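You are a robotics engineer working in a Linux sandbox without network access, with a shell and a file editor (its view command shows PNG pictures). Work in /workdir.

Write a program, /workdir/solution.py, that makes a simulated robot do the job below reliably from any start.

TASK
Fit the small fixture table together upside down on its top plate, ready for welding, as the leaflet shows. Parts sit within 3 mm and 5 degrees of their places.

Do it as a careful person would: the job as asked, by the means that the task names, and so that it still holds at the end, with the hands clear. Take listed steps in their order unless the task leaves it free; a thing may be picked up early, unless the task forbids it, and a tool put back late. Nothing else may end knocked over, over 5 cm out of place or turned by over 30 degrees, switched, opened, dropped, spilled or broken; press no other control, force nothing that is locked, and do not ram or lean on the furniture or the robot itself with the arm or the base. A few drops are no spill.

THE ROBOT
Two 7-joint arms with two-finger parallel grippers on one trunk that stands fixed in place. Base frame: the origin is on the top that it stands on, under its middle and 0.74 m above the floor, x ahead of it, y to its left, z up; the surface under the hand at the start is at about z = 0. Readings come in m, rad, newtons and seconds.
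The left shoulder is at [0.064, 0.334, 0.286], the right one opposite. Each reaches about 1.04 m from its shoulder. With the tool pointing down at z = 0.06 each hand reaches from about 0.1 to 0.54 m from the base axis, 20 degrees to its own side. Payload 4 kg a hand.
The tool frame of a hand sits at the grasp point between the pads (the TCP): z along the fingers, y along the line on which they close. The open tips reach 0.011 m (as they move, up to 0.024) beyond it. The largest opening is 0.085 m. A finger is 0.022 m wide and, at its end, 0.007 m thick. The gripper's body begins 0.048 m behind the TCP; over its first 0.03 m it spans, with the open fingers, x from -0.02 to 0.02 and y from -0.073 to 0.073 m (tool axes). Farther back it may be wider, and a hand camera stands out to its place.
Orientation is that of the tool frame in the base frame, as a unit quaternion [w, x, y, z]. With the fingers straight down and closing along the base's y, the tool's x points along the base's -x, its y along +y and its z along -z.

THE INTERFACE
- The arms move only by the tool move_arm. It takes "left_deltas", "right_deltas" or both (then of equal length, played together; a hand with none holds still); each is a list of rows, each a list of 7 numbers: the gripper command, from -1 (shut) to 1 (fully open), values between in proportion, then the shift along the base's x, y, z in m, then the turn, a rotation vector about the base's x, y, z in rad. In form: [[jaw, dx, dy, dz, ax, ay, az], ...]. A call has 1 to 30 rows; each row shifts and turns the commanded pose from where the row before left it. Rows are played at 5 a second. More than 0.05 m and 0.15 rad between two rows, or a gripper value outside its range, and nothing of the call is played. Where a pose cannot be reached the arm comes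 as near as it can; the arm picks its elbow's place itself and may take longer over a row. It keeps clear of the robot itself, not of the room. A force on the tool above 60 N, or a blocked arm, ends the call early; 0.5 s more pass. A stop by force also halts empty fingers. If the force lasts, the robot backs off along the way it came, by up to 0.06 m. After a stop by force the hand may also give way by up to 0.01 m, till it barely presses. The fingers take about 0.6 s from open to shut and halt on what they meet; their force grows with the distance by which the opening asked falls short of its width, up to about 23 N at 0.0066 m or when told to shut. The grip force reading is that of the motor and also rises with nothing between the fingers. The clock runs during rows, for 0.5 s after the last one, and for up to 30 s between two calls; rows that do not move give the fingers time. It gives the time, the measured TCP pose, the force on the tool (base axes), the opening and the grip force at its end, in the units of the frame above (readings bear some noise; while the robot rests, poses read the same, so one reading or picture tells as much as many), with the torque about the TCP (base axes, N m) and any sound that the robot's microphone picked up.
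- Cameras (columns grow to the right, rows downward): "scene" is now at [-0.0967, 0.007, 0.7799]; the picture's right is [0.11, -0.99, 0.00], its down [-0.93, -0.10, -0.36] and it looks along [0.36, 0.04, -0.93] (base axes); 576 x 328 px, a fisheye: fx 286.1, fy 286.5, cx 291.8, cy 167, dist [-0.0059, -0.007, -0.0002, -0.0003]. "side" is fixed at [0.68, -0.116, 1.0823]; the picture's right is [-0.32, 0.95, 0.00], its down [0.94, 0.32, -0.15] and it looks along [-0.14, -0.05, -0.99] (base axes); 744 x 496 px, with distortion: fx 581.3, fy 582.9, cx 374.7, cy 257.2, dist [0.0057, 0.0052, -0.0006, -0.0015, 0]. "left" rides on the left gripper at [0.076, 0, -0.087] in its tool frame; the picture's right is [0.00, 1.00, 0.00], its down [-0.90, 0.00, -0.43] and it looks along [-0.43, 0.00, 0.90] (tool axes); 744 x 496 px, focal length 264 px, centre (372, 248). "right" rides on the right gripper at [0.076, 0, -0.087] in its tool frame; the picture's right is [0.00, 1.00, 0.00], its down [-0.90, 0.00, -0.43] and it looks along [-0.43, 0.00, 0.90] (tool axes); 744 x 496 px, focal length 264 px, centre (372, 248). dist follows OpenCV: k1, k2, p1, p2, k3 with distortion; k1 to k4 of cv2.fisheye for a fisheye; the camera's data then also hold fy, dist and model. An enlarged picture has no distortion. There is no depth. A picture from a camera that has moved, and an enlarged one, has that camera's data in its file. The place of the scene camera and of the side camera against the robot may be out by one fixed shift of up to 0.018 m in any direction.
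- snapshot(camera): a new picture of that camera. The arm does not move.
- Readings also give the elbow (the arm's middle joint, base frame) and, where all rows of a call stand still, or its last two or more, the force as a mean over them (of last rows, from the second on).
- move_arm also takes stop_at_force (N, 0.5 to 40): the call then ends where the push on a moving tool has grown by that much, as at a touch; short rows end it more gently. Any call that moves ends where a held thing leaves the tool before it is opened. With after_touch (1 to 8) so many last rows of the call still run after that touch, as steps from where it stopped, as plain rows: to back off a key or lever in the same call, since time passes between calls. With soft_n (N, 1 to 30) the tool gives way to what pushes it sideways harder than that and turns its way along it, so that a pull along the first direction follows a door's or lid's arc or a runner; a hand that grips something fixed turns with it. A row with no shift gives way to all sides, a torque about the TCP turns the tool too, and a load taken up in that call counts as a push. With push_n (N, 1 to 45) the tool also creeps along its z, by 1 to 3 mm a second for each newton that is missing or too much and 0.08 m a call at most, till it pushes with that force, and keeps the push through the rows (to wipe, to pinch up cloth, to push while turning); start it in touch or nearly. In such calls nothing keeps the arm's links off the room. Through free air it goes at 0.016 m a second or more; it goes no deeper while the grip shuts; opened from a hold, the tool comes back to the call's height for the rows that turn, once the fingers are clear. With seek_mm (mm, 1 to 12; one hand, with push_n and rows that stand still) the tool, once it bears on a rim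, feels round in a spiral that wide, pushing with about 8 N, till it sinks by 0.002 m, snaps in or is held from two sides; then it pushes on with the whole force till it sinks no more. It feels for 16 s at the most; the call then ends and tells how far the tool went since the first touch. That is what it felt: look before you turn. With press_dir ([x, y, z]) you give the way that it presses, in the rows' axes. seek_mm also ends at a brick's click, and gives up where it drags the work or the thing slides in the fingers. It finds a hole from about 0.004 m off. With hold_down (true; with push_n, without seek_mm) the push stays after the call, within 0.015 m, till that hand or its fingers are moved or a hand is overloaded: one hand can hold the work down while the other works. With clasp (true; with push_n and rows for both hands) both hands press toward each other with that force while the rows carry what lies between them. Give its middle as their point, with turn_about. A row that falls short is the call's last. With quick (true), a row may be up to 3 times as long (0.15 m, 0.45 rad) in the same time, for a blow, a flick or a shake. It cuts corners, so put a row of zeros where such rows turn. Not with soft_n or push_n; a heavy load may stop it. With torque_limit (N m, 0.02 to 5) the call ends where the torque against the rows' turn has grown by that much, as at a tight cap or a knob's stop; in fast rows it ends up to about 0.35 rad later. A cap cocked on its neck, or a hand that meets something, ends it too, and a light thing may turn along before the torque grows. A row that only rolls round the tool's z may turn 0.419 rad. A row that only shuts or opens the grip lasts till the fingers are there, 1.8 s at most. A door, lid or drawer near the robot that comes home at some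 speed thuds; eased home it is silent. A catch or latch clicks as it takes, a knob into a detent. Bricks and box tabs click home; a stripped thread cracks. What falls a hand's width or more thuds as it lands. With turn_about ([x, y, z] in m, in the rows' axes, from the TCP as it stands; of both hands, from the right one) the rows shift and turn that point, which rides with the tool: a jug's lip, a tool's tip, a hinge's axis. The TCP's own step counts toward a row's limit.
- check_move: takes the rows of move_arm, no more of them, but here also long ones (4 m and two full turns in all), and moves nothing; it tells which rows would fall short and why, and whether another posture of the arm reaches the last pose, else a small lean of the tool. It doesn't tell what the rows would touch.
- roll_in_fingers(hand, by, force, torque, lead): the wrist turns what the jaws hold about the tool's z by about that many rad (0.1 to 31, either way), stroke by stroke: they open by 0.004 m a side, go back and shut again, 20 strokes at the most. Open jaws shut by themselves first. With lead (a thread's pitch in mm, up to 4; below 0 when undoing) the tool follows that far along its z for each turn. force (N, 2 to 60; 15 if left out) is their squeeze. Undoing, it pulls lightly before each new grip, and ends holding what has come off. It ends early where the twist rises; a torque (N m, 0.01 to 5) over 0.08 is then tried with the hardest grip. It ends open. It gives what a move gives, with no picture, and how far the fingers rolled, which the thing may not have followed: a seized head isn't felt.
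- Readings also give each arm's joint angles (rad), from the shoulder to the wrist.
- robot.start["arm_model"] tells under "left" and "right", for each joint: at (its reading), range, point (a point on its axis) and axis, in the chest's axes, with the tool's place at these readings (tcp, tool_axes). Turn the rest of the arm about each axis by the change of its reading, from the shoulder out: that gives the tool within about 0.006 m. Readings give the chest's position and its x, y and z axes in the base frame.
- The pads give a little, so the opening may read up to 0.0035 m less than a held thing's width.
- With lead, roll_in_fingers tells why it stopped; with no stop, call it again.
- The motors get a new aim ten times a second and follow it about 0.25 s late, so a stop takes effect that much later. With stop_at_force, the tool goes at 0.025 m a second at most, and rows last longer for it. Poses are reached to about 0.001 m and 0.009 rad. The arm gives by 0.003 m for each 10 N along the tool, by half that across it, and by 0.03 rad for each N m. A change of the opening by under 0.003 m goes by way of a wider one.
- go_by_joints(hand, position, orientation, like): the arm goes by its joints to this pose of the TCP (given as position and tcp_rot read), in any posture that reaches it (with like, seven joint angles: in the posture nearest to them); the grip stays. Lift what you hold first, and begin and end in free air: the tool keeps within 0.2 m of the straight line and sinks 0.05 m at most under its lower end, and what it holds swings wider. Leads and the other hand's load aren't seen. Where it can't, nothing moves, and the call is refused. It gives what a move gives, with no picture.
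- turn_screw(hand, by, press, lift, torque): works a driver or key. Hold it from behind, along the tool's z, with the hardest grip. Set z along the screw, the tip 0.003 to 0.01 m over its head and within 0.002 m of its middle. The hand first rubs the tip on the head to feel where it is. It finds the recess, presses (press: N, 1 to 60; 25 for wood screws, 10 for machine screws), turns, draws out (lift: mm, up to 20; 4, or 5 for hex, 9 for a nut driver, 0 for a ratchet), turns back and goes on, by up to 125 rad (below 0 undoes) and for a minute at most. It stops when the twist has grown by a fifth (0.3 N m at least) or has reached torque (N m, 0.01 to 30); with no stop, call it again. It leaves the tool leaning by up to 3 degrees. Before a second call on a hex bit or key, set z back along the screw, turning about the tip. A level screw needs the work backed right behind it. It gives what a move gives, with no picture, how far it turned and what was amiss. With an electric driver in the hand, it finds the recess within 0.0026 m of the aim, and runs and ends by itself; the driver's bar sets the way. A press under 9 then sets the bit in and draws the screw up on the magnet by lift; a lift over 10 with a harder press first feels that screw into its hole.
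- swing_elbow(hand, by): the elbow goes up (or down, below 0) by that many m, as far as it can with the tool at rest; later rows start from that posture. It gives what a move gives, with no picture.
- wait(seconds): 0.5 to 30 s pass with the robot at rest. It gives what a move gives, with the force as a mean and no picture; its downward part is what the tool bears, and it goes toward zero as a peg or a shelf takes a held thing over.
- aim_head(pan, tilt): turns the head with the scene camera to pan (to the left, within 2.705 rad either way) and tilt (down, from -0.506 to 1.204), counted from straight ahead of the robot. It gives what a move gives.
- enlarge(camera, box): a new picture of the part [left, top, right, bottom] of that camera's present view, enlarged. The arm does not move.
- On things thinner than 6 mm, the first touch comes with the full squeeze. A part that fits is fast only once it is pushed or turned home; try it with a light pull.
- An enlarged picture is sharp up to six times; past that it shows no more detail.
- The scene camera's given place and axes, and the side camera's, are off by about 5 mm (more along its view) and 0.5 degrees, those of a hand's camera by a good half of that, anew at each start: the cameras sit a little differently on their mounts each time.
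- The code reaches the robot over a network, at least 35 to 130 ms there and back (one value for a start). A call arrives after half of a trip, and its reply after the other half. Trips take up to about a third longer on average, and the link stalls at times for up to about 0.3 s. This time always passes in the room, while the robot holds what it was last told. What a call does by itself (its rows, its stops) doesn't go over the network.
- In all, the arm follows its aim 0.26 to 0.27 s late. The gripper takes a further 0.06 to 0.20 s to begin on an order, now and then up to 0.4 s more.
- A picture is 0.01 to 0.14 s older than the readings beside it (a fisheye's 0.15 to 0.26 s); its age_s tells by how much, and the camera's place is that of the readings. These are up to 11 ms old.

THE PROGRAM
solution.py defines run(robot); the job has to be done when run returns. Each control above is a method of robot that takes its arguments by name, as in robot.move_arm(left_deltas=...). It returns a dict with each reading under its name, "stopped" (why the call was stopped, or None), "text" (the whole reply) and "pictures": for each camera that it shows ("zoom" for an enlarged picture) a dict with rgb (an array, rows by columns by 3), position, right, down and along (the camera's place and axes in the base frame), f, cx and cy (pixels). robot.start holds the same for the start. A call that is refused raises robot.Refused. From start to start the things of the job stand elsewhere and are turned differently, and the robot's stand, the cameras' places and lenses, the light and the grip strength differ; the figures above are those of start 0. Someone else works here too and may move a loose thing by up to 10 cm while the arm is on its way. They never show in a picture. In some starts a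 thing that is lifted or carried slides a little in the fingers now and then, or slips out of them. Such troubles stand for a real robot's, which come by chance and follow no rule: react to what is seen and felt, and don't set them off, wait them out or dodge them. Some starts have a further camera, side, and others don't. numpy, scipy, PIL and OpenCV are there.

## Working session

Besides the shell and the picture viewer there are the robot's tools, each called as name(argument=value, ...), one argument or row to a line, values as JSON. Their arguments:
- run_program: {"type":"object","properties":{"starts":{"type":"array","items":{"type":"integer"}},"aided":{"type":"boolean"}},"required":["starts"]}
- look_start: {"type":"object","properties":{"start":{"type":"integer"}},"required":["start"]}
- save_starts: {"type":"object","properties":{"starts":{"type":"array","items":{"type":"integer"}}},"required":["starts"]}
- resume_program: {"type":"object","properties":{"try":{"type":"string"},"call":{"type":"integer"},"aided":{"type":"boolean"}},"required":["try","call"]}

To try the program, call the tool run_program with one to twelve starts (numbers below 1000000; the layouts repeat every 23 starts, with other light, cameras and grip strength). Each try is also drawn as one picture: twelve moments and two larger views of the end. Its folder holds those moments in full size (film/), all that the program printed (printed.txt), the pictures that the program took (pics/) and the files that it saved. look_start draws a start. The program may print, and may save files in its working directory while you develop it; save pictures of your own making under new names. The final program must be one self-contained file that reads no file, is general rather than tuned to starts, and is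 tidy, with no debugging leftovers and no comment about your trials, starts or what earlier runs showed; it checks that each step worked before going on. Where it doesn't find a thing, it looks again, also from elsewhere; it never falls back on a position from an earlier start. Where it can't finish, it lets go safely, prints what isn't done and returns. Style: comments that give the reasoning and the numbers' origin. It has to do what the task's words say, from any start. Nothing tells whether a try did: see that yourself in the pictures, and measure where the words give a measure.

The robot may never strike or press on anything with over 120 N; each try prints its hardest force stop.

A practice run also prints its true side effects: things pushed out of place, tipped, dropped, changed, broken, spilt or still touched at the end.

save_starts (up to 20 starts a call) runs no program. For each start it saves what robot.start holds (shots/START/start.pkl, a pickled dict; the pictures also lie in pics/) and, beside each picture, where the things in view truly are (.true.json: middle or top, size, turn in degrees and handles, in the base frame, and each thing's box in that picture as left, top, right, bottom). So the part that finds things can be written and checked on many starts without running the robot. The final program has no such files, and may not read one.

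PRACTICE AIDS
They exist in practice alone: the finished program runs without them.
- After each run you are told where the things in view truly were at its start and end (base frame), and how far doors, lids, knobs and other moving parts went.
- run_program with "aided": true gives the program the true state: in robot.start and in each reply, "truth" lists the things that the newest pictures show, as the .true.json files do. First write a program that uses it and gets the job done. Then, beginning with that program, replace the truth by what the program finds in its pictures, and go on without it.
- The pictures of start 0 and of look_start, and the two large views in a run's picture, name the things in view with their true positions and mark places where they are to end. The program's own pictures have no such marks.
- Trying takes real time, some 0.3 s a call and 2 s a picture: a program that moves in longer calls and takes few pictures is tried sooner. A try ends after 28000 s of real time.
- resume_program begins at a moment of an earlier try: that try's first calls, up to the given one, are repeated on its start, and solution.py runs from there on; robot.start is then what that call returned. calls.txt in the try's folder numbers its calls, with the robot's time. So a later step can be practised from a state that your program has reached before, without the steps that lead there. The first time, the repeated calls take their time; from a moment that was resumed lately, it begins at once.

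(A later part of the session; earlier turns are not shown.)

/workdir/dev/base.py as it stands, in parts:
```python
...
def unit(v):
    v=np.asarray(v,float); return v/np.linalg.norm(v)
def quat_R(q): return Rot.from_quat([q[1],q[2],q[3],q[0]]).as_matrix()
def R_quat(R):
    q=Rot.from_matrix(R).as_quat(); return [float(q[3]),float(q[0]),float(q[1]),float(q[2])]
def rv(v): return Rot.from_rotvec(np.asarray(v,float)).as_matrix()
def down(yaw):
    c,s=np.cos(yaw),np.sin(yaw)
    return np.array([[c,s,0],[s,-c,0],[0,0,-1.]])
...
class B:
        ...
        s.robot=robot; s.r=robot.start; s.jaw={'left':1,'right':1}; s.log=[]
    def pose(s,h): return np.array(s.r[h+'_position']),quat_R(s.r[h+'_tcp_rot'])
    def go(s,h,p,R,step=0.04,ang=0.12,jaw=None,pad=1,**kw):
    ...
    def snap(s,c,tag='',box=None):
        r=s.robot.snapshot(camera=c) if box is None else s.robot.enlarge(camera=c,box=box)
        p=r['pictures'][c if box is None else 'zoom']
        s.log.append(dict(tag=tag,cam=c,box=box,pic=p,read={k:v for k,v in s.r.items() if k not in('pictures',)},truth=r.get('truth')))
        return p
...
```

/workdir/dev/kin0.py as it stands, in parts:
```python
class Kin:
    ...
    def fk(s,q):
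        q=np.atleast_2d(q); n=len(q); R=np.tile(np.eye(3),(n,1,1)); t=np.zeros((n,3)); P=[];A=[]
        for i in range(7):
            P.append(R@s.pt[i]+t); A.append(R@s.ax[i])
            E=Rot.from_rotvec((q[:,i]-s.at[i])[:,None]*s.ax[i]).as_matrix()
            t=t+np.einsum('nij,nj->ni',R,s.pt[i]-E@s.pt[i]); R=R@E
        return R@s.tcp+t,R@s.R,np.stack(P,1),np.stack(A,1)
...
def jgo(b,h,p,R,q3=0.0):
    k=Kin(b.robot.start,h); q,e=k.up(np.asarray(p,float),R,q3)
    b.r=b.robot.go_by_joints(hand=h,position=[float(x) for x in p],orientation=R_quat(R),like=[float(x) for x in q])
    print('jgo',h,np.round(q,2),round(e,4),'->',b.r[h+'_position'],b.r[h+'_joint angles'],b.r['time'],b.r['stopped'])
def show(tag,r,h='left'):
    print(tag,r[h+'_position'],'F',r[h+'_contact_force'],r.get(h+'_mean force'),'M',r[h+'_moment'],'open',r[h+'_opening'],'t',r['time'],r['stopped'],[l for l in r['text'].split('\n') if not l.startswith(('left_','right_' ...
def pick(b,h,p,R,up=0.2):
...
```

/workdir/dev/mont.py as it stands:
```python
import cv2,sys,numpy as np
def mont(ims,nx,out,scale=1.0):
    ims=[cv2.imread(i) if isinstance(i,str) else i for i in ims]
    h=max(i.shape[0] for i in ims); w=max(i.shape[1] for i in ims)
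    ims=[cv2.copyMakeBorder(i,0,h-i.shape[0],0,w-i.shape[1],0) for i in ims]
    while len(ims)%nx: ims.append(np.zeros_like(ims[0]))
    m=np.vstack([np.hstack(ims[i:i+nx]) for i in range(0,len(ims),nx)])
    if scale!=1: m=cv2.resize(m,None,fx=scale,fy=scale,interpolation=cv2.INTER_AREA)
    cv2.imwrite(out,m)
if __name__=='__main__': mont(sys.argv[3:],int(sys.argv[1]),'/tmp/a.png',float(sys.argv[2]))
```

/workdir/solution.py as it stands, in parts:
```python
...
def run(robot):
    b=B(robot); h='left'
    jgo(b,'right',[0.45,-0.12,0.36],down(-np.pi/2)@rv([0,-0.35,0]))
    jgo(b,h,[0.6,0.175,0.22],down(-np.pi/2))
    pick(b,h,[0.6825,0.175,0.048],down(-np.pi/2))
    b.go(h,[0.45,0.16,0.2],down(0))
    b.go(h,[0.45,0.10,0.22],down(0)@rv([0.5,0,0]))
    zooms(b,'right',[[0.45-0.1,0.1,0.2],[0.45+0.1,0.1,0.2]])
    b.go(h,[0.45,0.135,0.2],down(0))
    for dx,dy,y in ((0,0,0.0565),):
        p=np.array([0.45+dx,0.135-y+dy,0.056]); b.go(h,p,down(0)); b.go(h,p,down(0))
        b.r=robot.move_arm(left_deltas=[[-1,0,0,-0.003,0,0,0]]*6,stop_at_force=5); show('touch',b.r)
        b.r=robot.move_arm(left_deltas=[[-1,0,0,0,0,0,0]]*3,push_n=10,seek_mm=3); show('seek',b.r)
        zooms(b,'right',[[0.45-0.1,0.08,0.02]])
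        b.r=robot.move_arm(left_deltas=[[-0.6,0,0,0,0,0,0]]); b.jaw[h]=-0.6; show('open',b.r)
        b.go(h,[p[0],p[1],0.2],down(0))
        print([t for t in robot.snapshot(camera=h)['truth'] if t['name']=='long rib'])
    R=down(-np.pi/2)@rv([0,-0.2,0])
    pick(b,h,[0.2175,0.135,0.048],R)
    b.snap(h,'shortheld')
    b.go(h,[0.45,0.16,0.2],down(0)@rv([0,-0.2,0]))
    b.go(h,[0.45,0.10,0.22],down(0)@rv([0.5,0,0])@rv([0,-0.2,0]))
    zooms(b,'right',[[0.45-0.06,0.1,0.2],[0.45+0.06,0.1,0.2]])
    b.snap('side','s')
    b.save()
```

View /tmp/a.png

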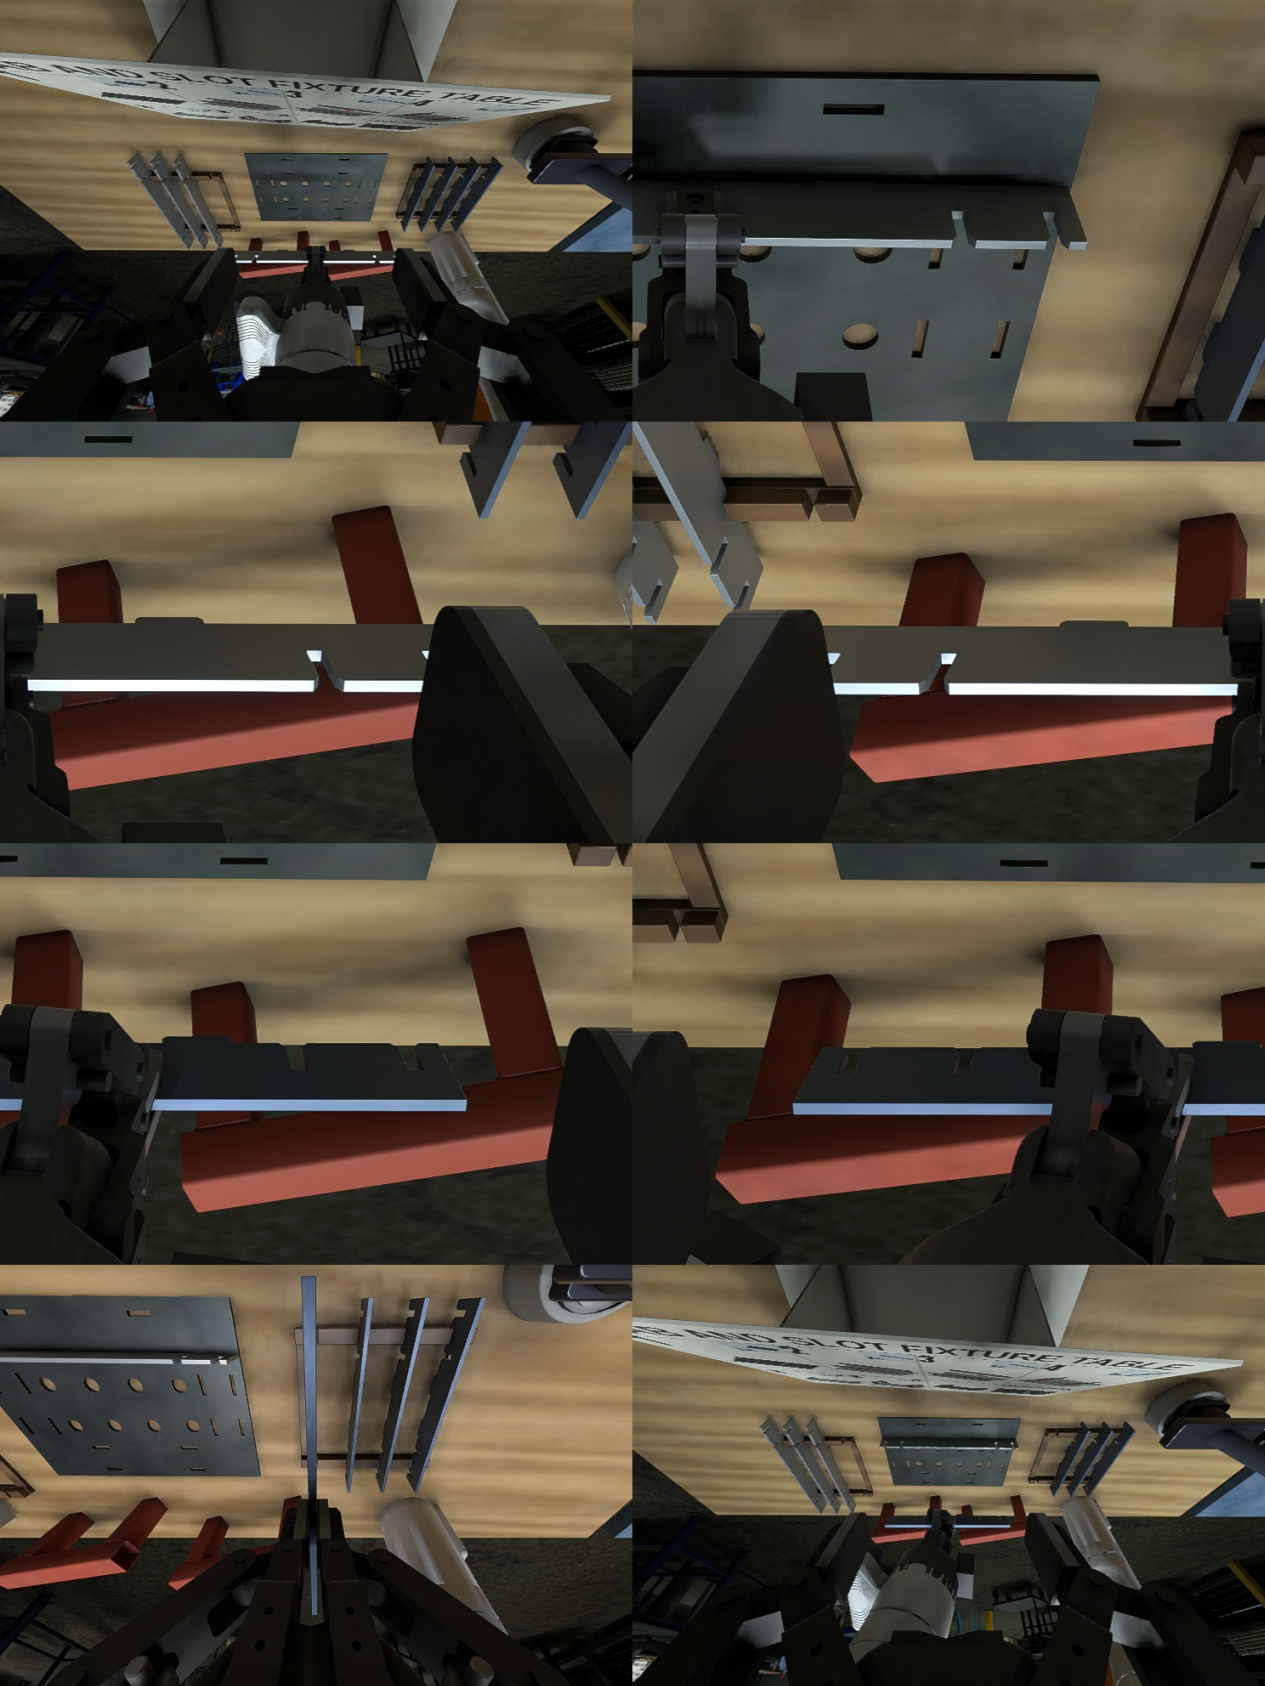

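```bash
cd /workdir; cat > dev/aided1.py <<'E'
def wrap(a): return (a+np.pi)%(2*np.pi)-np.pi
Z=np.array([0,0,1.])
class A:
    def __init__(s,robot):
        s.robot=robot; s.r=robot.start; s.log=[]; s.jaw=1; s.kin={h:Kin(robot.start,h) for h in('left','right')}; s.truth=robot.start['truth']; s.hist=[]
    def take(s,r,tag=''):
        s.r=r; s.truth=r['truth']
        s.hist.append((tag,{k:v for k,v in r.items() if k!='pictures'}))
        ex=[l for l in r['text'].split('\n') if not l.startswith(('left_','right_','chest','head','time','left joints','right joints','stops so','hardest'))]
        if ex and tag not in('touch',): print('   !',tag,r['time'],ex[:3])
    def pose(s): return np.array(s.r[s.h+'_position']),quat_R(s.r[s.h+'_tcp_rot'])
    def joints(s,h,q):
        p,R,_,_=s.kin[h].fk(q)
        s.take(s.robot.go_by_joints(hand=h,position=p[0].tolist(),orientation=R_quat(R[0]),like=[float(x) for x in q]),'joints')
    def park(s,h):
        k=s.kin[h]; az=-0.15*np.sign(k.pt[0][1])
        s.joints(h,np.array([az*np.sign(k.ax[0][2]),0.02,0,1.0,0,0.7,0]))
    def sh(s,h=None): return np.r_[s.kin[h or s.h].pt[0][:2],0.2858]
    def span(s,p,R,h=None): return np.linalg.norm(p-0.3095*R[:,2]-s.sh(h))
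    def psi(s,p,R,h=None):
        w=p-0.3095*R[:,2]-s.sh(h); return wrap(np.arctan2(R[1,0],R[0,0])-np.arctan2(w[1],w[0]))
    def reach(s,p,R):
        d=p-s.sh(); ax=unit(np.cross(Z,d))
        for a in np.arange(0,0.8,0.01):
            for sg in (1,-1):
                Q=rv(ax*a*sg)@R
                if 0.265<=s.span(p,Q)<=0.722: return Q
        return R
    def play(s,poses,step=0.035,ang=0.12,tag='',**kw):
        p0,R0=s.pose(); rows=[]
        for p,R in poses:
            d=p-p0; w=Rot.from_matrix(R@R0.T).as_rotvec()
            n=int(max(1,np.ceil(np.linalg.norm(d)/step),np.ceil(np.linalg.norm(w)/ang)))
            rows+=[[s.jaw,*map(float,d/n),*map(float,w/n)]]*n; p0,R0=p,R
        while rows:
            s.take(s.robot.move_arm(**{s.h+'_deltas':rows[:30]},**kw),tag); rows=rows[30:]
            if s.r['stopped']: break
        p1,R1=s.pose(); e=np.linalg.norm(p1-p0)
        if e>0.005 and tag!='touch': print('   off',tag,np.round(p1-p0,4),s.r[s.h+'_joint angles'])
    def line(s,p0,y0,p1,y1,tilt0=np.eye(3),tilt1=np.eye(3)):
        n=int(max(1,np.ceil(np.linalg.norm(p1-p0)/0.033),np.ceil(abs(y1-y0)/0.11))); out=[]
        w=Rot.from_matrix(tilt0.T@tilt1).as_rotvec()
        for t in np.arange(1,n+1)/n:
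            p=p0+(p1-p0)*t; out.append((p,s.reach(p,down(y0+(y1-y0)*t)@tilt0@rv(w*t))))
        return out
    def travel(s,p,R,H=0.2,via=None):
        p0,R0=s.pose(); p=np.asarray(p,float)
        y0=np.arctan2(-R0[0,1],R0[1,1])+np.pi; y1=np.arctan2(-R[0,1],R[1,1])+np.pi
        t0=down(y0).T@R0; t1=down(y1).T@R
        az=lambda p:np.arctan2(*(p-s.sh())[1::-1])
        y0=az(p0)+wrap(y0-az(p0)); y1=az(p)+wrap(y1-az(p))
        a=np.r_[p0[:2],max(H,p0[2])]; b=np.r_[p[:2],max(H,p[2])]; out=[]
        if a[2]>p0[2]+0.003: out+=s.line(p0,y0,a,y0,t0,t0)
        if via is None: out+=s.line(a,y0,b,y1,t0,t1)
        else:
            v=np.r_[via[:2],H]; out+=s.line(a,y0,v,y0,t0,t1)+s.line(v,y0,b,y1,t1,t1)
        if b[2]>p[2]+0.003: out+=s.line(b,y1,p,y1,t1,t1)
        s.play(out,step=0.045,ang=0.14,tag='travel')
    def grip(s,j):
        s.jaw=j; s.take(s.robot.move_arm(**{s.h+'_deltas':[[j,0,0,0,0,0,0]]}),'grip')
    def snap(s,tag,box=None,c=None):
        c=c or s.h
        r=s.robot.snapshot(camera=c) if box is None else s.robot.enlarge(camera=c,box=box)
        p=r['pictures'][c if box is None else 'zoom']; s.truth=r['truth']
        s.log.append(dict(tag=tag,cam=c,box=box,pic=p,read={k:v for k,v in s.r.items() if k not in('pictures','truth')},truth=r.get('truth')))
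    def things(s,n): return [t for t in s.truth if t['name']==n]
    def near(s,n,p): return min(s.things(n),key=lambda t:np.linalg.norm(np.array(t['centre'])[:2]-p[:2]))
    def plan(s,c,yaw,z,c2,yaw2,z2,off):
        best=None
        for f in (0,np.pi):
          for lean in np.arange(-0.4,0.41,0.05):
            for roll in np.arange(-0.2,0.21,0.02):
              u=down(yaw+f)[:,0]; p=np.r_[c[:2],z]+off*u; R=down(yaw+f)@rv([roll,0,0])@rv([0,lean,0])
              if not(0.265<s.span(p,R) and s.span(p+0.02*Z,R)<0.727): continue
              for g in (0,np.pi):
                p2=np.r_[c2[:2],z2]+off*down(yaw2+g)[:,0]; R2=down(yaw2+g)@rv([0,lean,0])
                if not 0.265<s.span(p2,R2)<0.72: continue
                ps=[abs(s.psi(p,R)),abs(s.psi(p2,R2)),abs(s.psi(p2,R))]
                cost=abs(lean)*3+abs(roll)*10+0.1*sum(ps)+5*max(0,max(ps)-2.0)
                if best is None or cost<best[0]: best=(cost,p,R,p2,R2,lean,roll,ps)
        return best
    def inhand(s,n,tag):
        p,R=s.pose(); t=s.near(n,p); print('   inhand',tag,np.round(R.T@(np.array(t['centre'])-p)*1e3),t['yaw'],t['tilt'],t['foot_top_z'],s.r[s.h+'_opening'],s.r[s.h+'_contact_force'],s.r[s.h+'_moment'])
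        return np.linalg.norm(np.array(t['centre'])-p)<0.08
    def put(s,n,c,c2,yaw2,zplace,fit=True):
        frame='frame' in n; t=s.near(n,c); c=np.array(t['centre']); yaw=np.radians(t['yaw'])
        z=0.118 if frame else 0.048; z2=z+zplace; off=0.0 if frame else 0.008
        _,p,R,p2,R2,lean,roll,ps=s.plan(c,yaw,z,c2,yaw2,z2,off)
        print(n,c,'lean %.2f roll %.2f'%(lean,roll),np.round(ps,1),'t',s.r['time'])
        s.jaw=0.2 if frame else -0.5; H=0.27 if frame else 0.2
        s.travel(p+(0.1 if frame else 0.11)*Z,R,H=0.2); s.snap('above '+n)
        t=s.near(n,c)
        if np.linalg.norm(t['centre']-c)>0.003: print('   MOVED',t); return s.put(n,np.array(t['centre']),c2,yaw2,zplace,fit)
        s.play([(p+0.04*Z,R)]); s.play([(p,R)],step=0.015)
        t=s.near(n,c)
        if np.linalg.norm(t['centre']-c)>0.003: print('   MOVED late',t); return s.put(n,np.array(t['centre']),c2,yaw2,zplace,fit)
        s.grip(-1); s.inhand(n,'grip'); print('   q',s.r[s.h+'_joint angles'])
        s.play([(p+0.025*Z,R)],step=0.008); s.inhand(n,'lift')
        s.travel(np.r_[p2[:2],H],R2,H=H,via=c2 if fit else None)
        if not s.inhand(n,'carried'): print('   DROPPED'); s.snap('dropped'); s.snap('dropped',c='scene'); return
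        pl=s.things('slotted top plate')[0]; sh=np.r_[np.array(pl['centre'])[:2]-s.plate[:2],0]
        if fit and np.linalg.norm(sh)>0.0015: print('   plate shifted',sh,pl['yaw']); p2=p2+sh
        up=0.008+(0 if not fit else 0.036 if frame else 0.004 if 'long' in n else 0.036)
        s.play([(p2+up*Z,R2)]); s.play([(p2+up*Z,R2)])
        if not s.inhand(n,'hover'): print('   DROPPED'); s.snap('dropped'); s.snap('dropped',c='scene'); return
        if fit: s.snap('hover '+n); s.snap('hoverz '+n,[279,0,465,124])
        u,v=down(np.arctan2(-R2[0,1],R2[1,1])+np.pi)[:,:2].T
        for dx,dy in ((0,0),(0,0.7),(0,-0.7),(0.8,0),(-0.8,0),(0,1.4),(0,-1.4)):
            q=p2+1e-3*(dx*u+dy*v)
            if dx or dy: s.play([(np.r_[q[:2],s.pose()[0][2]+0.002],R2)])
            e=(s.pose()[0]-p2)*1e3
            s.play([(q-0.004*Z,R2)],step=0.004,tag='touch',stop_at_force=6)
            d=(s.pose()[0]-p2)*1e3; print('   try',dx,dy,'from %.1f %.1f'%(e@u,e@v),'to %.1f %.1f z %.1f'%(d@u,d@v,d[2]),s.r[s.h+'_contact_force'],s.r[s.h+'_moment'],bool(s.r['stopped']))
            if d[2]<1.5 or not fit: break
        s.grip(0.1 if frame else -0.65); q,Q=s.pose(); s.play([(q+0.04*Z,Q)],step=0.015)
        t=s.near(n,p2); print('   placed',t['centre'],t['yaw'],t['tilt'],t['foot_top_z'],'want',np.round(c2,4))
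def segdist(a,b):
    return np.min(np.linalg.norm(a[:,None]-b[None],axis=2))
def run(robot):
    s=A(robot)
    try: job(s)
    finally: pickle.dump(s.log,open('log.pkl','wb')); pickle.dump(s.hist,open('hist.pkl','wb'))
def job(s):
    robot=s.robot
    for h in ('left','right'): s.park(h)
    s.take(robot.aim_head(pan=0.0,tilt=1.1)); s.snap('survey',c='scene')
    s.snap('survey',[144,0,432,164],c='scene'); s.snap('survey',[144,164,432,328],c='scene')
    pl=s.things('slotted top plate')[0]; s.plate=C=np.r_[pl['centre'][:2],0]; yaw=np.radians(pl['yaw'])
    s.h='left' if C[1]>0 else 'right'
    az=np.arctan2(*(C-s.sh())[1::-1]); R=down(az)@rv([0,0.3,0]); q,e=s.kin[s.h].up(C+0.25*Z,R); s.joints(s.h,q); s.snap('cal')
    for dy,z,lean in ((-1.3,0.12,0.3),(0,0.10,0.1),(1.3,0.14,0.2)):
        s.travel(C+z*Z,down(az+dy)@rv([0,lean,0]),H=0.1); s.snap('cal')
    u,v=np.array([np.cos(yaw),np.sin(yaw),0]),np.array([-np.sin(yaw),np.cos(yaw),0])
    if np.mean([(np.array(t['centre'])-C)@v for t in s.things('red leg frame')])<0: u,v=-u,-v
    fr=sorted(s.things('red leg frame'),key=lambda t:-(np.array(t['centre'])-C)@v)
    for t in fr:
        c=np.r_[t['centre'][:2],0]; d=down(np.radians(t['yaw']))[:,0]; pts=c+np.linspace(-0.0975,0.0975,20)[:,None]*d
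        keep=[C+0.092*v+k*0.01*v+j*0.028*u for k in range(8) for j in (-1,0,1)]
        for r in s.things('long rib')+s.things('short rib'): keep+=[np.r_[r['centre'][:2],0]+k*0.011*u+j*0.028*v for k in range(-6,7) for j in(-1,0,1)]
        if segdist(pts,np.array(keep))<0.015+0.01:
            o=[np.r_[x['centre'][:2],0] for x in s.things('red leg frame') if np.linalg.norm(np.array(x['centre'])[:2]-c[:2])>0.01][0]
            c2=C+0.2*v+u*(((o-C)@u)+0.225*np.sign((c-o)@u)) if abs((c-o)@u)<0.225 else C+0.2*v+u*((c-C)@u)
            print('clear frame',c,c2); s.put('red leg frame',c,c2,yaw,0,fit=False)
    for n,places in (('long rib',[(0,y,0) for y in (-0.0565,0.0565,-0.092,0.092)]),('short rib',[(x,0,np.pi/2) for x in (-0.1015,0.1015,-0.137,0.137)]),('red leg frame',[(x,0,np.pi/2) for x in (-0.11925,0.11925)])):
        s.snap('all',c='scene')
        cs=sorted([np.array(t['centre']) for t in s.things(n)],key=lambda c:np.linalg.norm(c-C))
        for c,(x,y,a) in zip(cs,places): s.put(n,c,C+x*u+y*v,yaw+a,0.005 if 'frame' in n else -0.003)
    s.travel(C+0.25*Z,down(az)@rv([0,0.3,0])); s.snap('end')
E
cat dev/base.py dev/kin0.py dev/aided1.py > solution.py; python3 -c "exec(open('solution.py').read())"
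```

```text
(no output)
```

run_program(
  starts=[4],
  aided=true,
)

```text
start 4: the program crashed; ended at 18 s after 6 calls; force stops 0; side effects: none; picture: runs/007_start4/film.png
truly, at the start (base frame, m): long rib middle [0.817, 0.175, 0.024], turned -90.0 degrees; short rib middle [0.217, 0.135, 0.024], turned -90.0 degrees; long rib middle [0.772, 0.175, 0.024], turned -90.0 degrees; short rib middle [0.172, 0.135, 0.024], turned -90.0 degrees; long rib middle [0.728, 0.175, 0.024], turned -90.0 degrees; short rib middle [0.127, 0.135, 0.024], turned -90.0 degrees; long rib middle [0.683, 0.175, 0.024], turned -90.0 degrees; short rib middle [0.083, 0.135, 0.024], turned -90.0 degrees; red leg frame middle [0.503, 0.317, 0.058], turned 178.0 degrees; red leg frame middle [0.226, 0.281, 0.058], turned 174.0 degrees; leaflet middle [0.452, -0.182, 0.133], turned -169.0 degrees; slotted top plate middle [0.45, 0.135, 0.003], turned -180.0 degrees
truly, at the end (base frame, m): long rib middle [0.817, 0.175, 0.024], turned -90.0 degrees; short rib middle [0.217, 0.135, 0.024], turned -90.0 degrees; long rib middle [0.772, 0.175, 0.024], turned -90.0 degrees; short rib middle [0.172, 0.135, 0.024], turned -90.0 degrees; long rib middle [0.728, 0.175, 0.024], turned -90.0 degrees; short rib middle [0.127, 0.135, 0.024], turned -90.0 degrees; long rib middle [0.683, 0.175, 0.024], turned -90.0 degrees; short rib middle [0.083, 0.135, 0.024], turned -90.0 degrees; red leg frame middle [0.503, 0.317, 0.058], turned 178.0 degrees; red leg frame middle [0.226, 0.281, 0.058], turned 174.0 degrees
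Traceback (most recent call last):
  File "solution.py", line 209, in run
    try: job(s)
         ~~~^^^
  File "solution.py", line 216, in job
    pl=s.things('slotted top plate')[0]; s.plate=C=np.r_[pl['centre'][:2],0]; yaw=np.radians(pl['yaw'])
       ~~~~~~~~~~~~~~~~~~~~~~~~~~~~~^^^
IndexError: list index out of range
```

```bash
cd /workdir; d=$(ls -d runs/* | tail -1); cut -c1-260 $d/printed.txt
```

```text
Traceback (most recent call last):
  File "solution.py", line 209, in run
    try: job(s)
         ~~~^^^
  File "solution.py", line 216, in job
    pl=s.things('slotted top plate')[0]; s.plate=C=np.r_[pl['centre'][:2],0]; yaw=np.radians(pl['yaw'])
       ~~~~~~~~~~~~~~~~~~~~~~~~~~~~~^^^
IndexError: list index out of range
```

```bash
cd /workdir; d=$(ls -d runs/* | tail -1); python3 -c "
import pickle,sys
sys.path.insert(0,'dev')
from mont import mont
L=pickle.load(open('$d/log.pkl','rb'))
for l in L: print({k:v for k,v in l['pic'].items() if k!='rgb'})
print(L[0]['read']['text'])
mont([L[i]['pic']['rgb'][:,:,::-1] for i in (0,1,2)],3,'/tmp/a.png',0.85)"; cat $d/calls.txt
python3 - <<'E'
import re
s=open('/workdir/dev/aided1.py').read()
s=s.replace("s.snap('survey',c='scene')\n    s.snap('survey',[144,0,432,164],c='scene'); s.snap('survey',[144,164,432,328],c='scene')","s.snap('survey',[96,20,480,238],c='scene'); s.snap('survey',c='scene')")
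open('/workdir/dev/aided1.py','w').write(s)
E
cat dev/base.py dev/kin0.py dev/aided1.py > solution.py
```

```text
{'position': array([-8.700e-02, -1.000e-04,  7.868e-01]), 'right': array([-0.0014, -1.    ,  0.    ]), 'down': array([-0.8904,  0.0012, -0.4551]), 'along': array([ 4.551e-01, -6.000e-04, -8.904e-01]), 'f': 286.1, 'cx': 291.8, 'cy': 167.0, 'fy': 286.5, 'dist': array([-0.0059, -0.007 , -0.0002, -0.0003]), 'model': 'fisheye', 'age_s': 0.219}
{'position': array([-8.700e-02, -1.000e-04,  7.868e-01]), 'right': array([-0.0014, -1.    ,  0.    ]), 'down': array([-0.8904,  0.0012, -0.4551]), 'along': array([ 4.551e-01, -6.000e-04, -8.904e-01]), 'f': 449.8, 'cx': 297.2, 'cy': 458.1, 'age_s': 0.236}
{'position': array([-8.700e-02, -1.000e-04,  7.868e-01]), 'right': array([-0.0014, -1.    ,  0.    ]), 'down': array([-0.8904,  0.0012, -0.4551]), 'along': array([ 4.551e-01, -6.000e-04, -8.904e-01]), 'f': 455.2, 'cx': 297.3, 'cy': 128.7, 'age_s': 0.243}
time: 17.4
left_position: [0.6357, 0.2412, 0.8252]
left_tcp_rot: [0.047, 0.755, -0.057, 0.651]
left_contact_force: [0.3, 0.5, -0.6]
left_moment: [-0.01, 0.01, -0.01]
left_opening: 0.085
left_grasp_force: 0.0
left_joint angles: [0.244, 0.017, 0.094, 1.002, 0.003, 0.7, -0.003]
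left_elbow: [0.068, 0.3357, 0.7085]
right_position: [0.6356, -0.2415, 0.8249]
right_tcp_rot: [-0.048, 0.757, 0.057, 0.649]
right_contact_force: [0.0, 0.1, -0.1]
right_moment: [0.02, 0.01, -0.01]
right_opening: 0.0852
right_grasp_force: 0.0
right_joint angles: [0.155, 0.023, 0.003, 0.993, 0.005, 0.71, -0.003]
right_elbow: [0.0691, -0.3336, 0.7072]
chest position: [-0.0001, 0.0001, 0.2858]
chest axes: [[1.0, 0.0, 0.0], [0.0, 1.0, 0.0], [0.0, 0.0, 1.0]]
head pan, tilt: [-0.002, 1.098]
1 8.3 s go_by_joints
2 16.1 s go_by_joints
3 17.4 s aim_head
4 17.5 s snapshot
5 17.7 s enlarge
6 17.8 s enlarge
```

View /tmp/a.png

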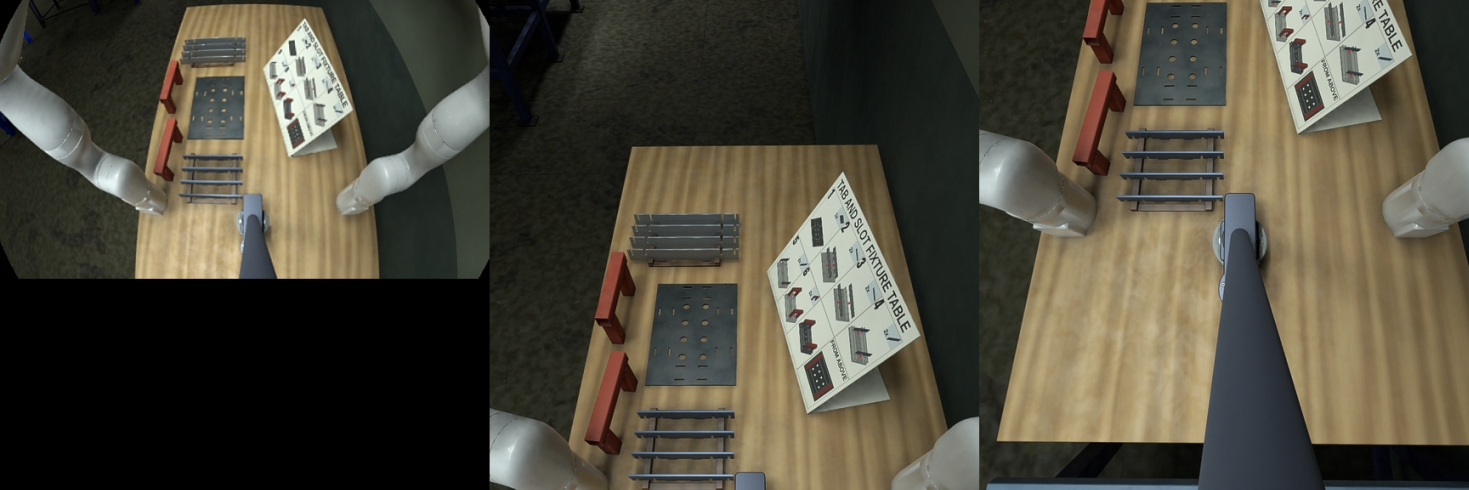

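```bash
cd /workdir; python3 - <<'E'
s=open('/workdir/dev/aided1.py').read()
s=s.replace("    def things(s,n): return [t for t in s.truth if t['name']==n]","""    def things(s,n):
        if not any(t['name']==n for t in s.truth): s.snap('extra',c='scene')
        return [t for t in s.truth if t['name']==n]""")
s=s.replace("""    def near(s,n,p): return min(s.things(n),key=lambda t:np.linalg.norm(np.array(t['centre'])[:2]-p[:2]))""","""    def near(s,n,p):
        f=lambda t:np.linalg.norm(np.array(t['centre'])[:len(p)]-p)
        if min(map(f,s.things(n)))>0.04: s.snap('extra',c='scene')
        return min(s.things(n),key=f)""")
s=s.replace("s.snap('cal')\n    u,v=","s.snap('cal')\n    s.snap('extra',c='scene')\n    u,v=")
s=s.replace("s.put('red leg frame',c,c2,yaw,0,fit=False)","s.put('red leg frame',c+0.058*Z,c2,yaw,0,fit=False); s.snap('extra',c='scene')")
open('/workdir/dev/aided1.py','w').write(s)
E
cat dev/base.py dev/kin0.py dev/aided1.py > solution.py
```

```text
(no output)
```

run_program(
  starts=[4],
  aided=true,
)

```text
start 4: the program crashed; ended at 18 s after 6 calls; force stops 0; side effects: none; picture: runs/008_start4/film.png
truly, at the start (base frame, m): long rib middle [0.817, 0.175, 0.024], turned -90.0 degrees; short rib middle [0.217, 0.135, 0.024], turned -90.0 degrees; long rib middle [0.772, 0.175, 0.024], turned -90.0 degrees; short rib middle [0.172, 0.135, 0.024], turned -90.0 degrees; long rib middle [0.728, 0.175, 0.024], turned -90.0 degrees; short rib middle [0.127, 0.135, 0.024], turned -90.0 degrees; long rib middle [0.683, 0.175, 0.024], turned -90.0 degrees; short rib middle [0.083, 0.135, 0.024], turned -90.0 degrees; red leg frame middle [0.503, 0.317, 0.058], turned 178.0 degrees; red leg frame middle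 [0.226, 0.281, 0.058], turned 174.0 degrees; leaflet middle [0.452, -0.182, 0.133], turned -169.0 degrees; slotted top plate middle [0.45, 0.135, 0.003], turned -180.0 degrees
truly, at the end (base frame, m): long rib middle [0.817, 0.175, 0.024], turned -90.0 degrees; short rib middle [0.217, 0.135, 0.024], turned -90.0 degrees; long rib middle [0.772, 0.175, 0.024], turned -90.0 degrees; short rib middle [0.172, 0.135, 0.024], turned -90.0 degrees; long rib middle [0.728, 0.175, 0.024], turned -90.0 degrees; short rib middle [0.127, 0.135, 0.024], turned -90.0 degrees; long rib middle [0.683, 0.175, 0.024], turned -90.0 degrees; short rib middle [0.083, 0.135, 0.024], turned -90.0 degrees; red leg frame middle [0.503, 0.317, 0.058], turned 178.0 degrees; red leg frame middle [0.226, 0.281, 0.058], turned 174.0 degrees
Traceback (most recent call last):
  File "solution.py", line 214, in run
    try: job(s)
         ~~~^^^
  File "solution.py", line 220, in job
    pl=s.things('slotted top plate')[0]; s.plate=C=np.r_[pl['centre'][:2],0]; yaw=np.radians(pl['yaw'])
       ~~~~~~~~~~~~~~~~~~~~~~~~~~~~~^^^
IndexError: list index out of range
```

```bash
cd /workdir; d=$(ls -d runs/* | tail -1); cut -c1-230 $d/printed.txt
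```

```text
Traceback (most recent call last):
  File "solution.py", line 214, in run
    try: job(s)
         ~~~^^^
  File "solution.py", line 220, in job
    pl=s.things('slotted top plate')[0]; s.plate=C=np.r_[pl['centre'][:2],0]; yaw=np.radians(pl['yaw'])
       ~~~~~~~~~~~~~~~~~~~~~~~~~~~~~^^^
IndexError: list index out of range
```

```bash
cd /workdir; d=$(ls -d runs/* | tail -1); python3 -c "
import pickle,sys,json
L=pickle.load(open('$d/log.pkl','rb'))
for l in L: print(l['tag'],[t['name'][:6] for t in l['truth']])
for t,r in pickle.load(open('$d/hist.pkl','rb')): print(t,[t['name'][:6] for t in r['truth']])
for c in ('scene','side','left','right'): print(c,[t['name'][:6] for t in json.load(open(f'shots/4/pics/000_{c}.true.json'))['things']])
"
```

```text
survey ['long r', 'short ', 'long r', 'short ', 'long r', 'short ', 'long r', 'short ', 'red le', 'red le']
survey ['long r', 'short ', 'long r', 'short ', 'long r', 'short ', 'long r', 'short ', 'red le', 'red le']
extra ['long r', 'short ', 'long r', 'short ', 'long r', 'short ', 'long r', 'short ', 'red le', 'red le']
joints ['long r', 'short ', 'long r', 'short ', 'long r', 'short ', 'long r', 'short ', 'red le', 'red le', 'leafle', 'slotte']
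joints ['long r', 'short ', 'long r', 'short ', 'long r', 'short ', 'long r', 'short ', 'red le', 'red le']
 ['long r', 'short ', 'long r', 'short ', 'long r', 'short ', 'long r', 'short ', 'red le', 'red le']
scene ['long r', 'short ', 'long r', 'short ', 'long r', 'short ', 'long r', 'short ', 'red le', 'red le', 'leafle', 'slotte']
side ['long r', 'short ', 'long r', 'short ', 'long r', 'short ', 'long r', 'short ', 'red le', 'red le', 'leafle', 'slotte']
left ['long r', 'short ', 'long r', 'short ', 'long r', 'short ', 'long r', 'short ', 'red le', 'red le', 'leafle', 'slotte']
right ['long r', 'short ', 'long r', 'short ', 'long r', 'short ', 'long r', 'short ', 'red le', 'red le', 'leafle', 'slotte']
```

```bash
cd /workdir; python3 - <<'E'
s=open('/workdir/dev/aided1.py').read()
s=s.replace("""        if not any(t['name']==n for t in s.truth): s.snap('extra',c='scene')
""","""        if 'plate' in n:
            for tr in [s.truth]+[r['truth'] for _,r in s.hist[::-1]]+[s.robot.start['truth']]:
                if any(t['name']==n for t in tr): return [t for t in tr if t['name']==n]
        if not any(t['name']==n for t in s.truth): s.snap('extra',c='scene')
""")
open('/workdir/dev/aided1.py','w').write(s)
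E
cat dev/base.py dev/kin0.py dev/aided1.py > solution.py
```

```text
(no output)
```

run_program(
  starts=[4],
  aided=true,
)

```text
start 4: the program ran to its end; ended at 352 s after 257 calls; force stops 0; side effects: none; picture: runs/009_start4/film.png
truly, at the start (base frame, m): long rib middle [0.817, 0.175, 0.024], turned -90.0 degrees; short rib middle [0.217, 0.135, 0.024], turned -90.0 degrees; long rib middle [0.772, 0.175, 0.024], turned -90.0 degrees; short rib middle [0.172, 0.135, 0.024], turned -90.0 degrees; long rib middle [0.728, 0.175, 0.024], turned -90.0 degrees; short rib middle [0.127, 0.135, 0.024], turned -90.0 degrees; long rib middle [0.683, 0.175, 0.024], turned -90.0 degrees; short rib middle [0.083, 0.135, 0.024], turned -90.0 degrees; red leg frame middle [0.503, 0.317, 0.058], turned 178.0 degrees; red leg frame middle [0.226, 0.281, 0.058], turned 174.0 degrees; leaflet middle [0.452, -0.182, 0.133], turned -169.0 degrees; slotted top plate middle [0.45, 0.135, 0.003], turned -180.0 degrees
truly, at the end (base frame, m): long rib middle [0.45, 0.228, 0.021], turned 0.0 degrees; short rib middle [0.349, 0.136, 0.028], turned -90.0 degrees; long rib middle [0.45, 0.043, 0.021], turned 0.0 degrees; short rib middle [0.551, 0.136, 0.028], turned -90.0 degrees; long rib middle [0.45, 0.192, 0.021], turned 0.0 degrees; short rib middle [0.313, 0.136, 0.028], turned -90.0 degrees; long rib middle [0.452, 0.103, 0.007], turned 0.0 degrees; short rib middle [0.587, 0.136, 0.028], turned -90.0 degrees; red leg frame middle [0.332, 0.136, 0.063], turned 90.0 degrees; red leg frame middle [0.569, 0.135, 0.063], turned 90.0 degrees; slotted top plate middle [0.45, 0.135, 0.003], turned 180.0 degrees; leaflet middle [0.452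, -0.182, 0.133], turned -169.0 degrees
.0 1 [0.028, 0.07] 0.0038 [-0.6, -0.5, -2.7] [-0.05, 0.0, -0.02]
   inhand carried [-4. -0. 25.] -90.0 0 [0.155, 0.197] 0.0038 [0.5, -0.8, -2.6] [-0.01, 0.0, -0.01]
   inhand hover [-4.  1. 26.] -90.0 1 [0.042, 0.085] 0.0038 [0.0, -0.3, -2.7] [0.0, -0.02, -0.02]
   try 0 0 from 0.1 0.4 to 1.0 0.5 z 9.0 [-0.4, 0.0, -2.0] [-0.05, 0.04, 0.01] True
   try 0 0.7 from -0.2 0.5 to 0.1 0.3 z 9.0 [-1.1, -0.7, -2.4] [-0.07, 0.0, 0.0] True
   try 0 -0.7 from 0.0 0.6 to 0.0 0.2 z 8.8 [0.1, -0.1, -2.2] [-0.03, -0.01, 0.0] True
   try 0.8 0 from 0.3 -0.1 to 0.7 -0.2 z 8.8 [0.1, 0.8, -2.0] [-0.03, 0.0, -0.03] True
   try -0.8 0 from -0.5 0.2 to -0.9 -0.1 z 9.1 [-0.7, -1.3, -2.2] [-0.09, 0.01, -0.03] True
   try 0 1.4 from -1.1 0.8 to -0.1 0.7 z 8.6 [1.8, -0.3, -1.9] [-0.04, -0.06, 0.01] True
   try 0 -1.4 from -0.4 0.3 to 0.1 -0.2 z 8.8 [-0.5, -0.3, -2.4] [-0.01, 0.03, 0.02] True
   placed [0.587, 0.137, 0.028] -90.0 4 [0.001, 0.056] want [0.587 0.135 0.   ]
red leg frame [0.503 0.334 0.058] lean -0.00 roll -0.00 [0.  0.9 0.6] t 294.5
   inhand grip [-1. -0. 62.] 180.0 1 [0.0, 0.115] 0.0303 [-1.1, 0.5, 1.6] [0.01, 0.09, -0.02]
   q [0.22, 0.55, 0.33, 1.806, -0.23, 0.822, 0.225]
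   inhand lift [ 0. -0. 62.] 180.0 1 [0.022, 0.138] 0.0303 [0.6, -0.1, -4.0] [0.0, 0.04, 0.0]
   inhand carried [-1.  0. 62.] 90.0 0 [0.15, 0.266] 0.0303 [-0.2, 0.4, -5.1] [0.02, -0.02, 0.01]
   inhand hover [-0.  0. 61.] 90.0 1 [0.048, 0.163] 0.0303 [-0.1, 0.3, -4.3] [-0.02, -0.01, 0.01]
   try 0 0 from -0.7 0.1 to -0.1 -0.2 z 1.6 [0.3, -0.5, -5.2] [-0.04, 0.01, -0.01] True
   try 0 0.7 from 0.2 1.0 to 0.2 0.6 z 1.5 [-0.2, 0.5, -1.9] [-0.11, -0.01, -0.01] True
   try 0 -0.7 from -0.1 0.2 to -0.3 -1.0 z 1.4 [-0.6, 0.2, -2.7] [-0.09, 0.06, -0.07] True
   placed [0.332, 0.136, 0.063] 90.0 0 [0.005, 0.12] want [0.3308 0.135  0.    ]
red leg frame [0.226 0.281 0.058] lean -0.20 roll -0.00 [0.1 1.1 0.2] t 323.5
   inhand grip [11. -0. 58.] 174.0 0 [0.0, 0.115] 0.03 [0.1, -0.6, 0.1] [0.04, 0.04, 0.06]
   q [0.461, 0.201, 0.267, 2.454, -0.112, 0.693, 0.009]
   inhand lift [12. -0. 59.] 175.0 0 [0.026, 0.141] 0.03 [0.6, -0.3, -4.1] [-0.01, -0.04, 0.01]
   inhand carried [11. -0. 59.] 90.0 1 [0.151, 0.269] 0.03 [-0.7, 0.9, -3.7] [0.01, 0.03, -0.02]
   inhand hover [11. -0. 58.] 90.0 0 [0.048, 0.165] 0.03 [0.1, 0.2, -4.4] [0.01, 0.02, -0.02]
   try 0 0 from -0.4 0.6 to 0.7 0.7 z -0.7 [-0.1, 0.7, -3.5] [-0.14, 0.01, -0.02] True
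   placed [0.569, 0.135, 0.063] 90.0 0 [0.005, 0.12] want [0.5692 0.135  0.    ]
```

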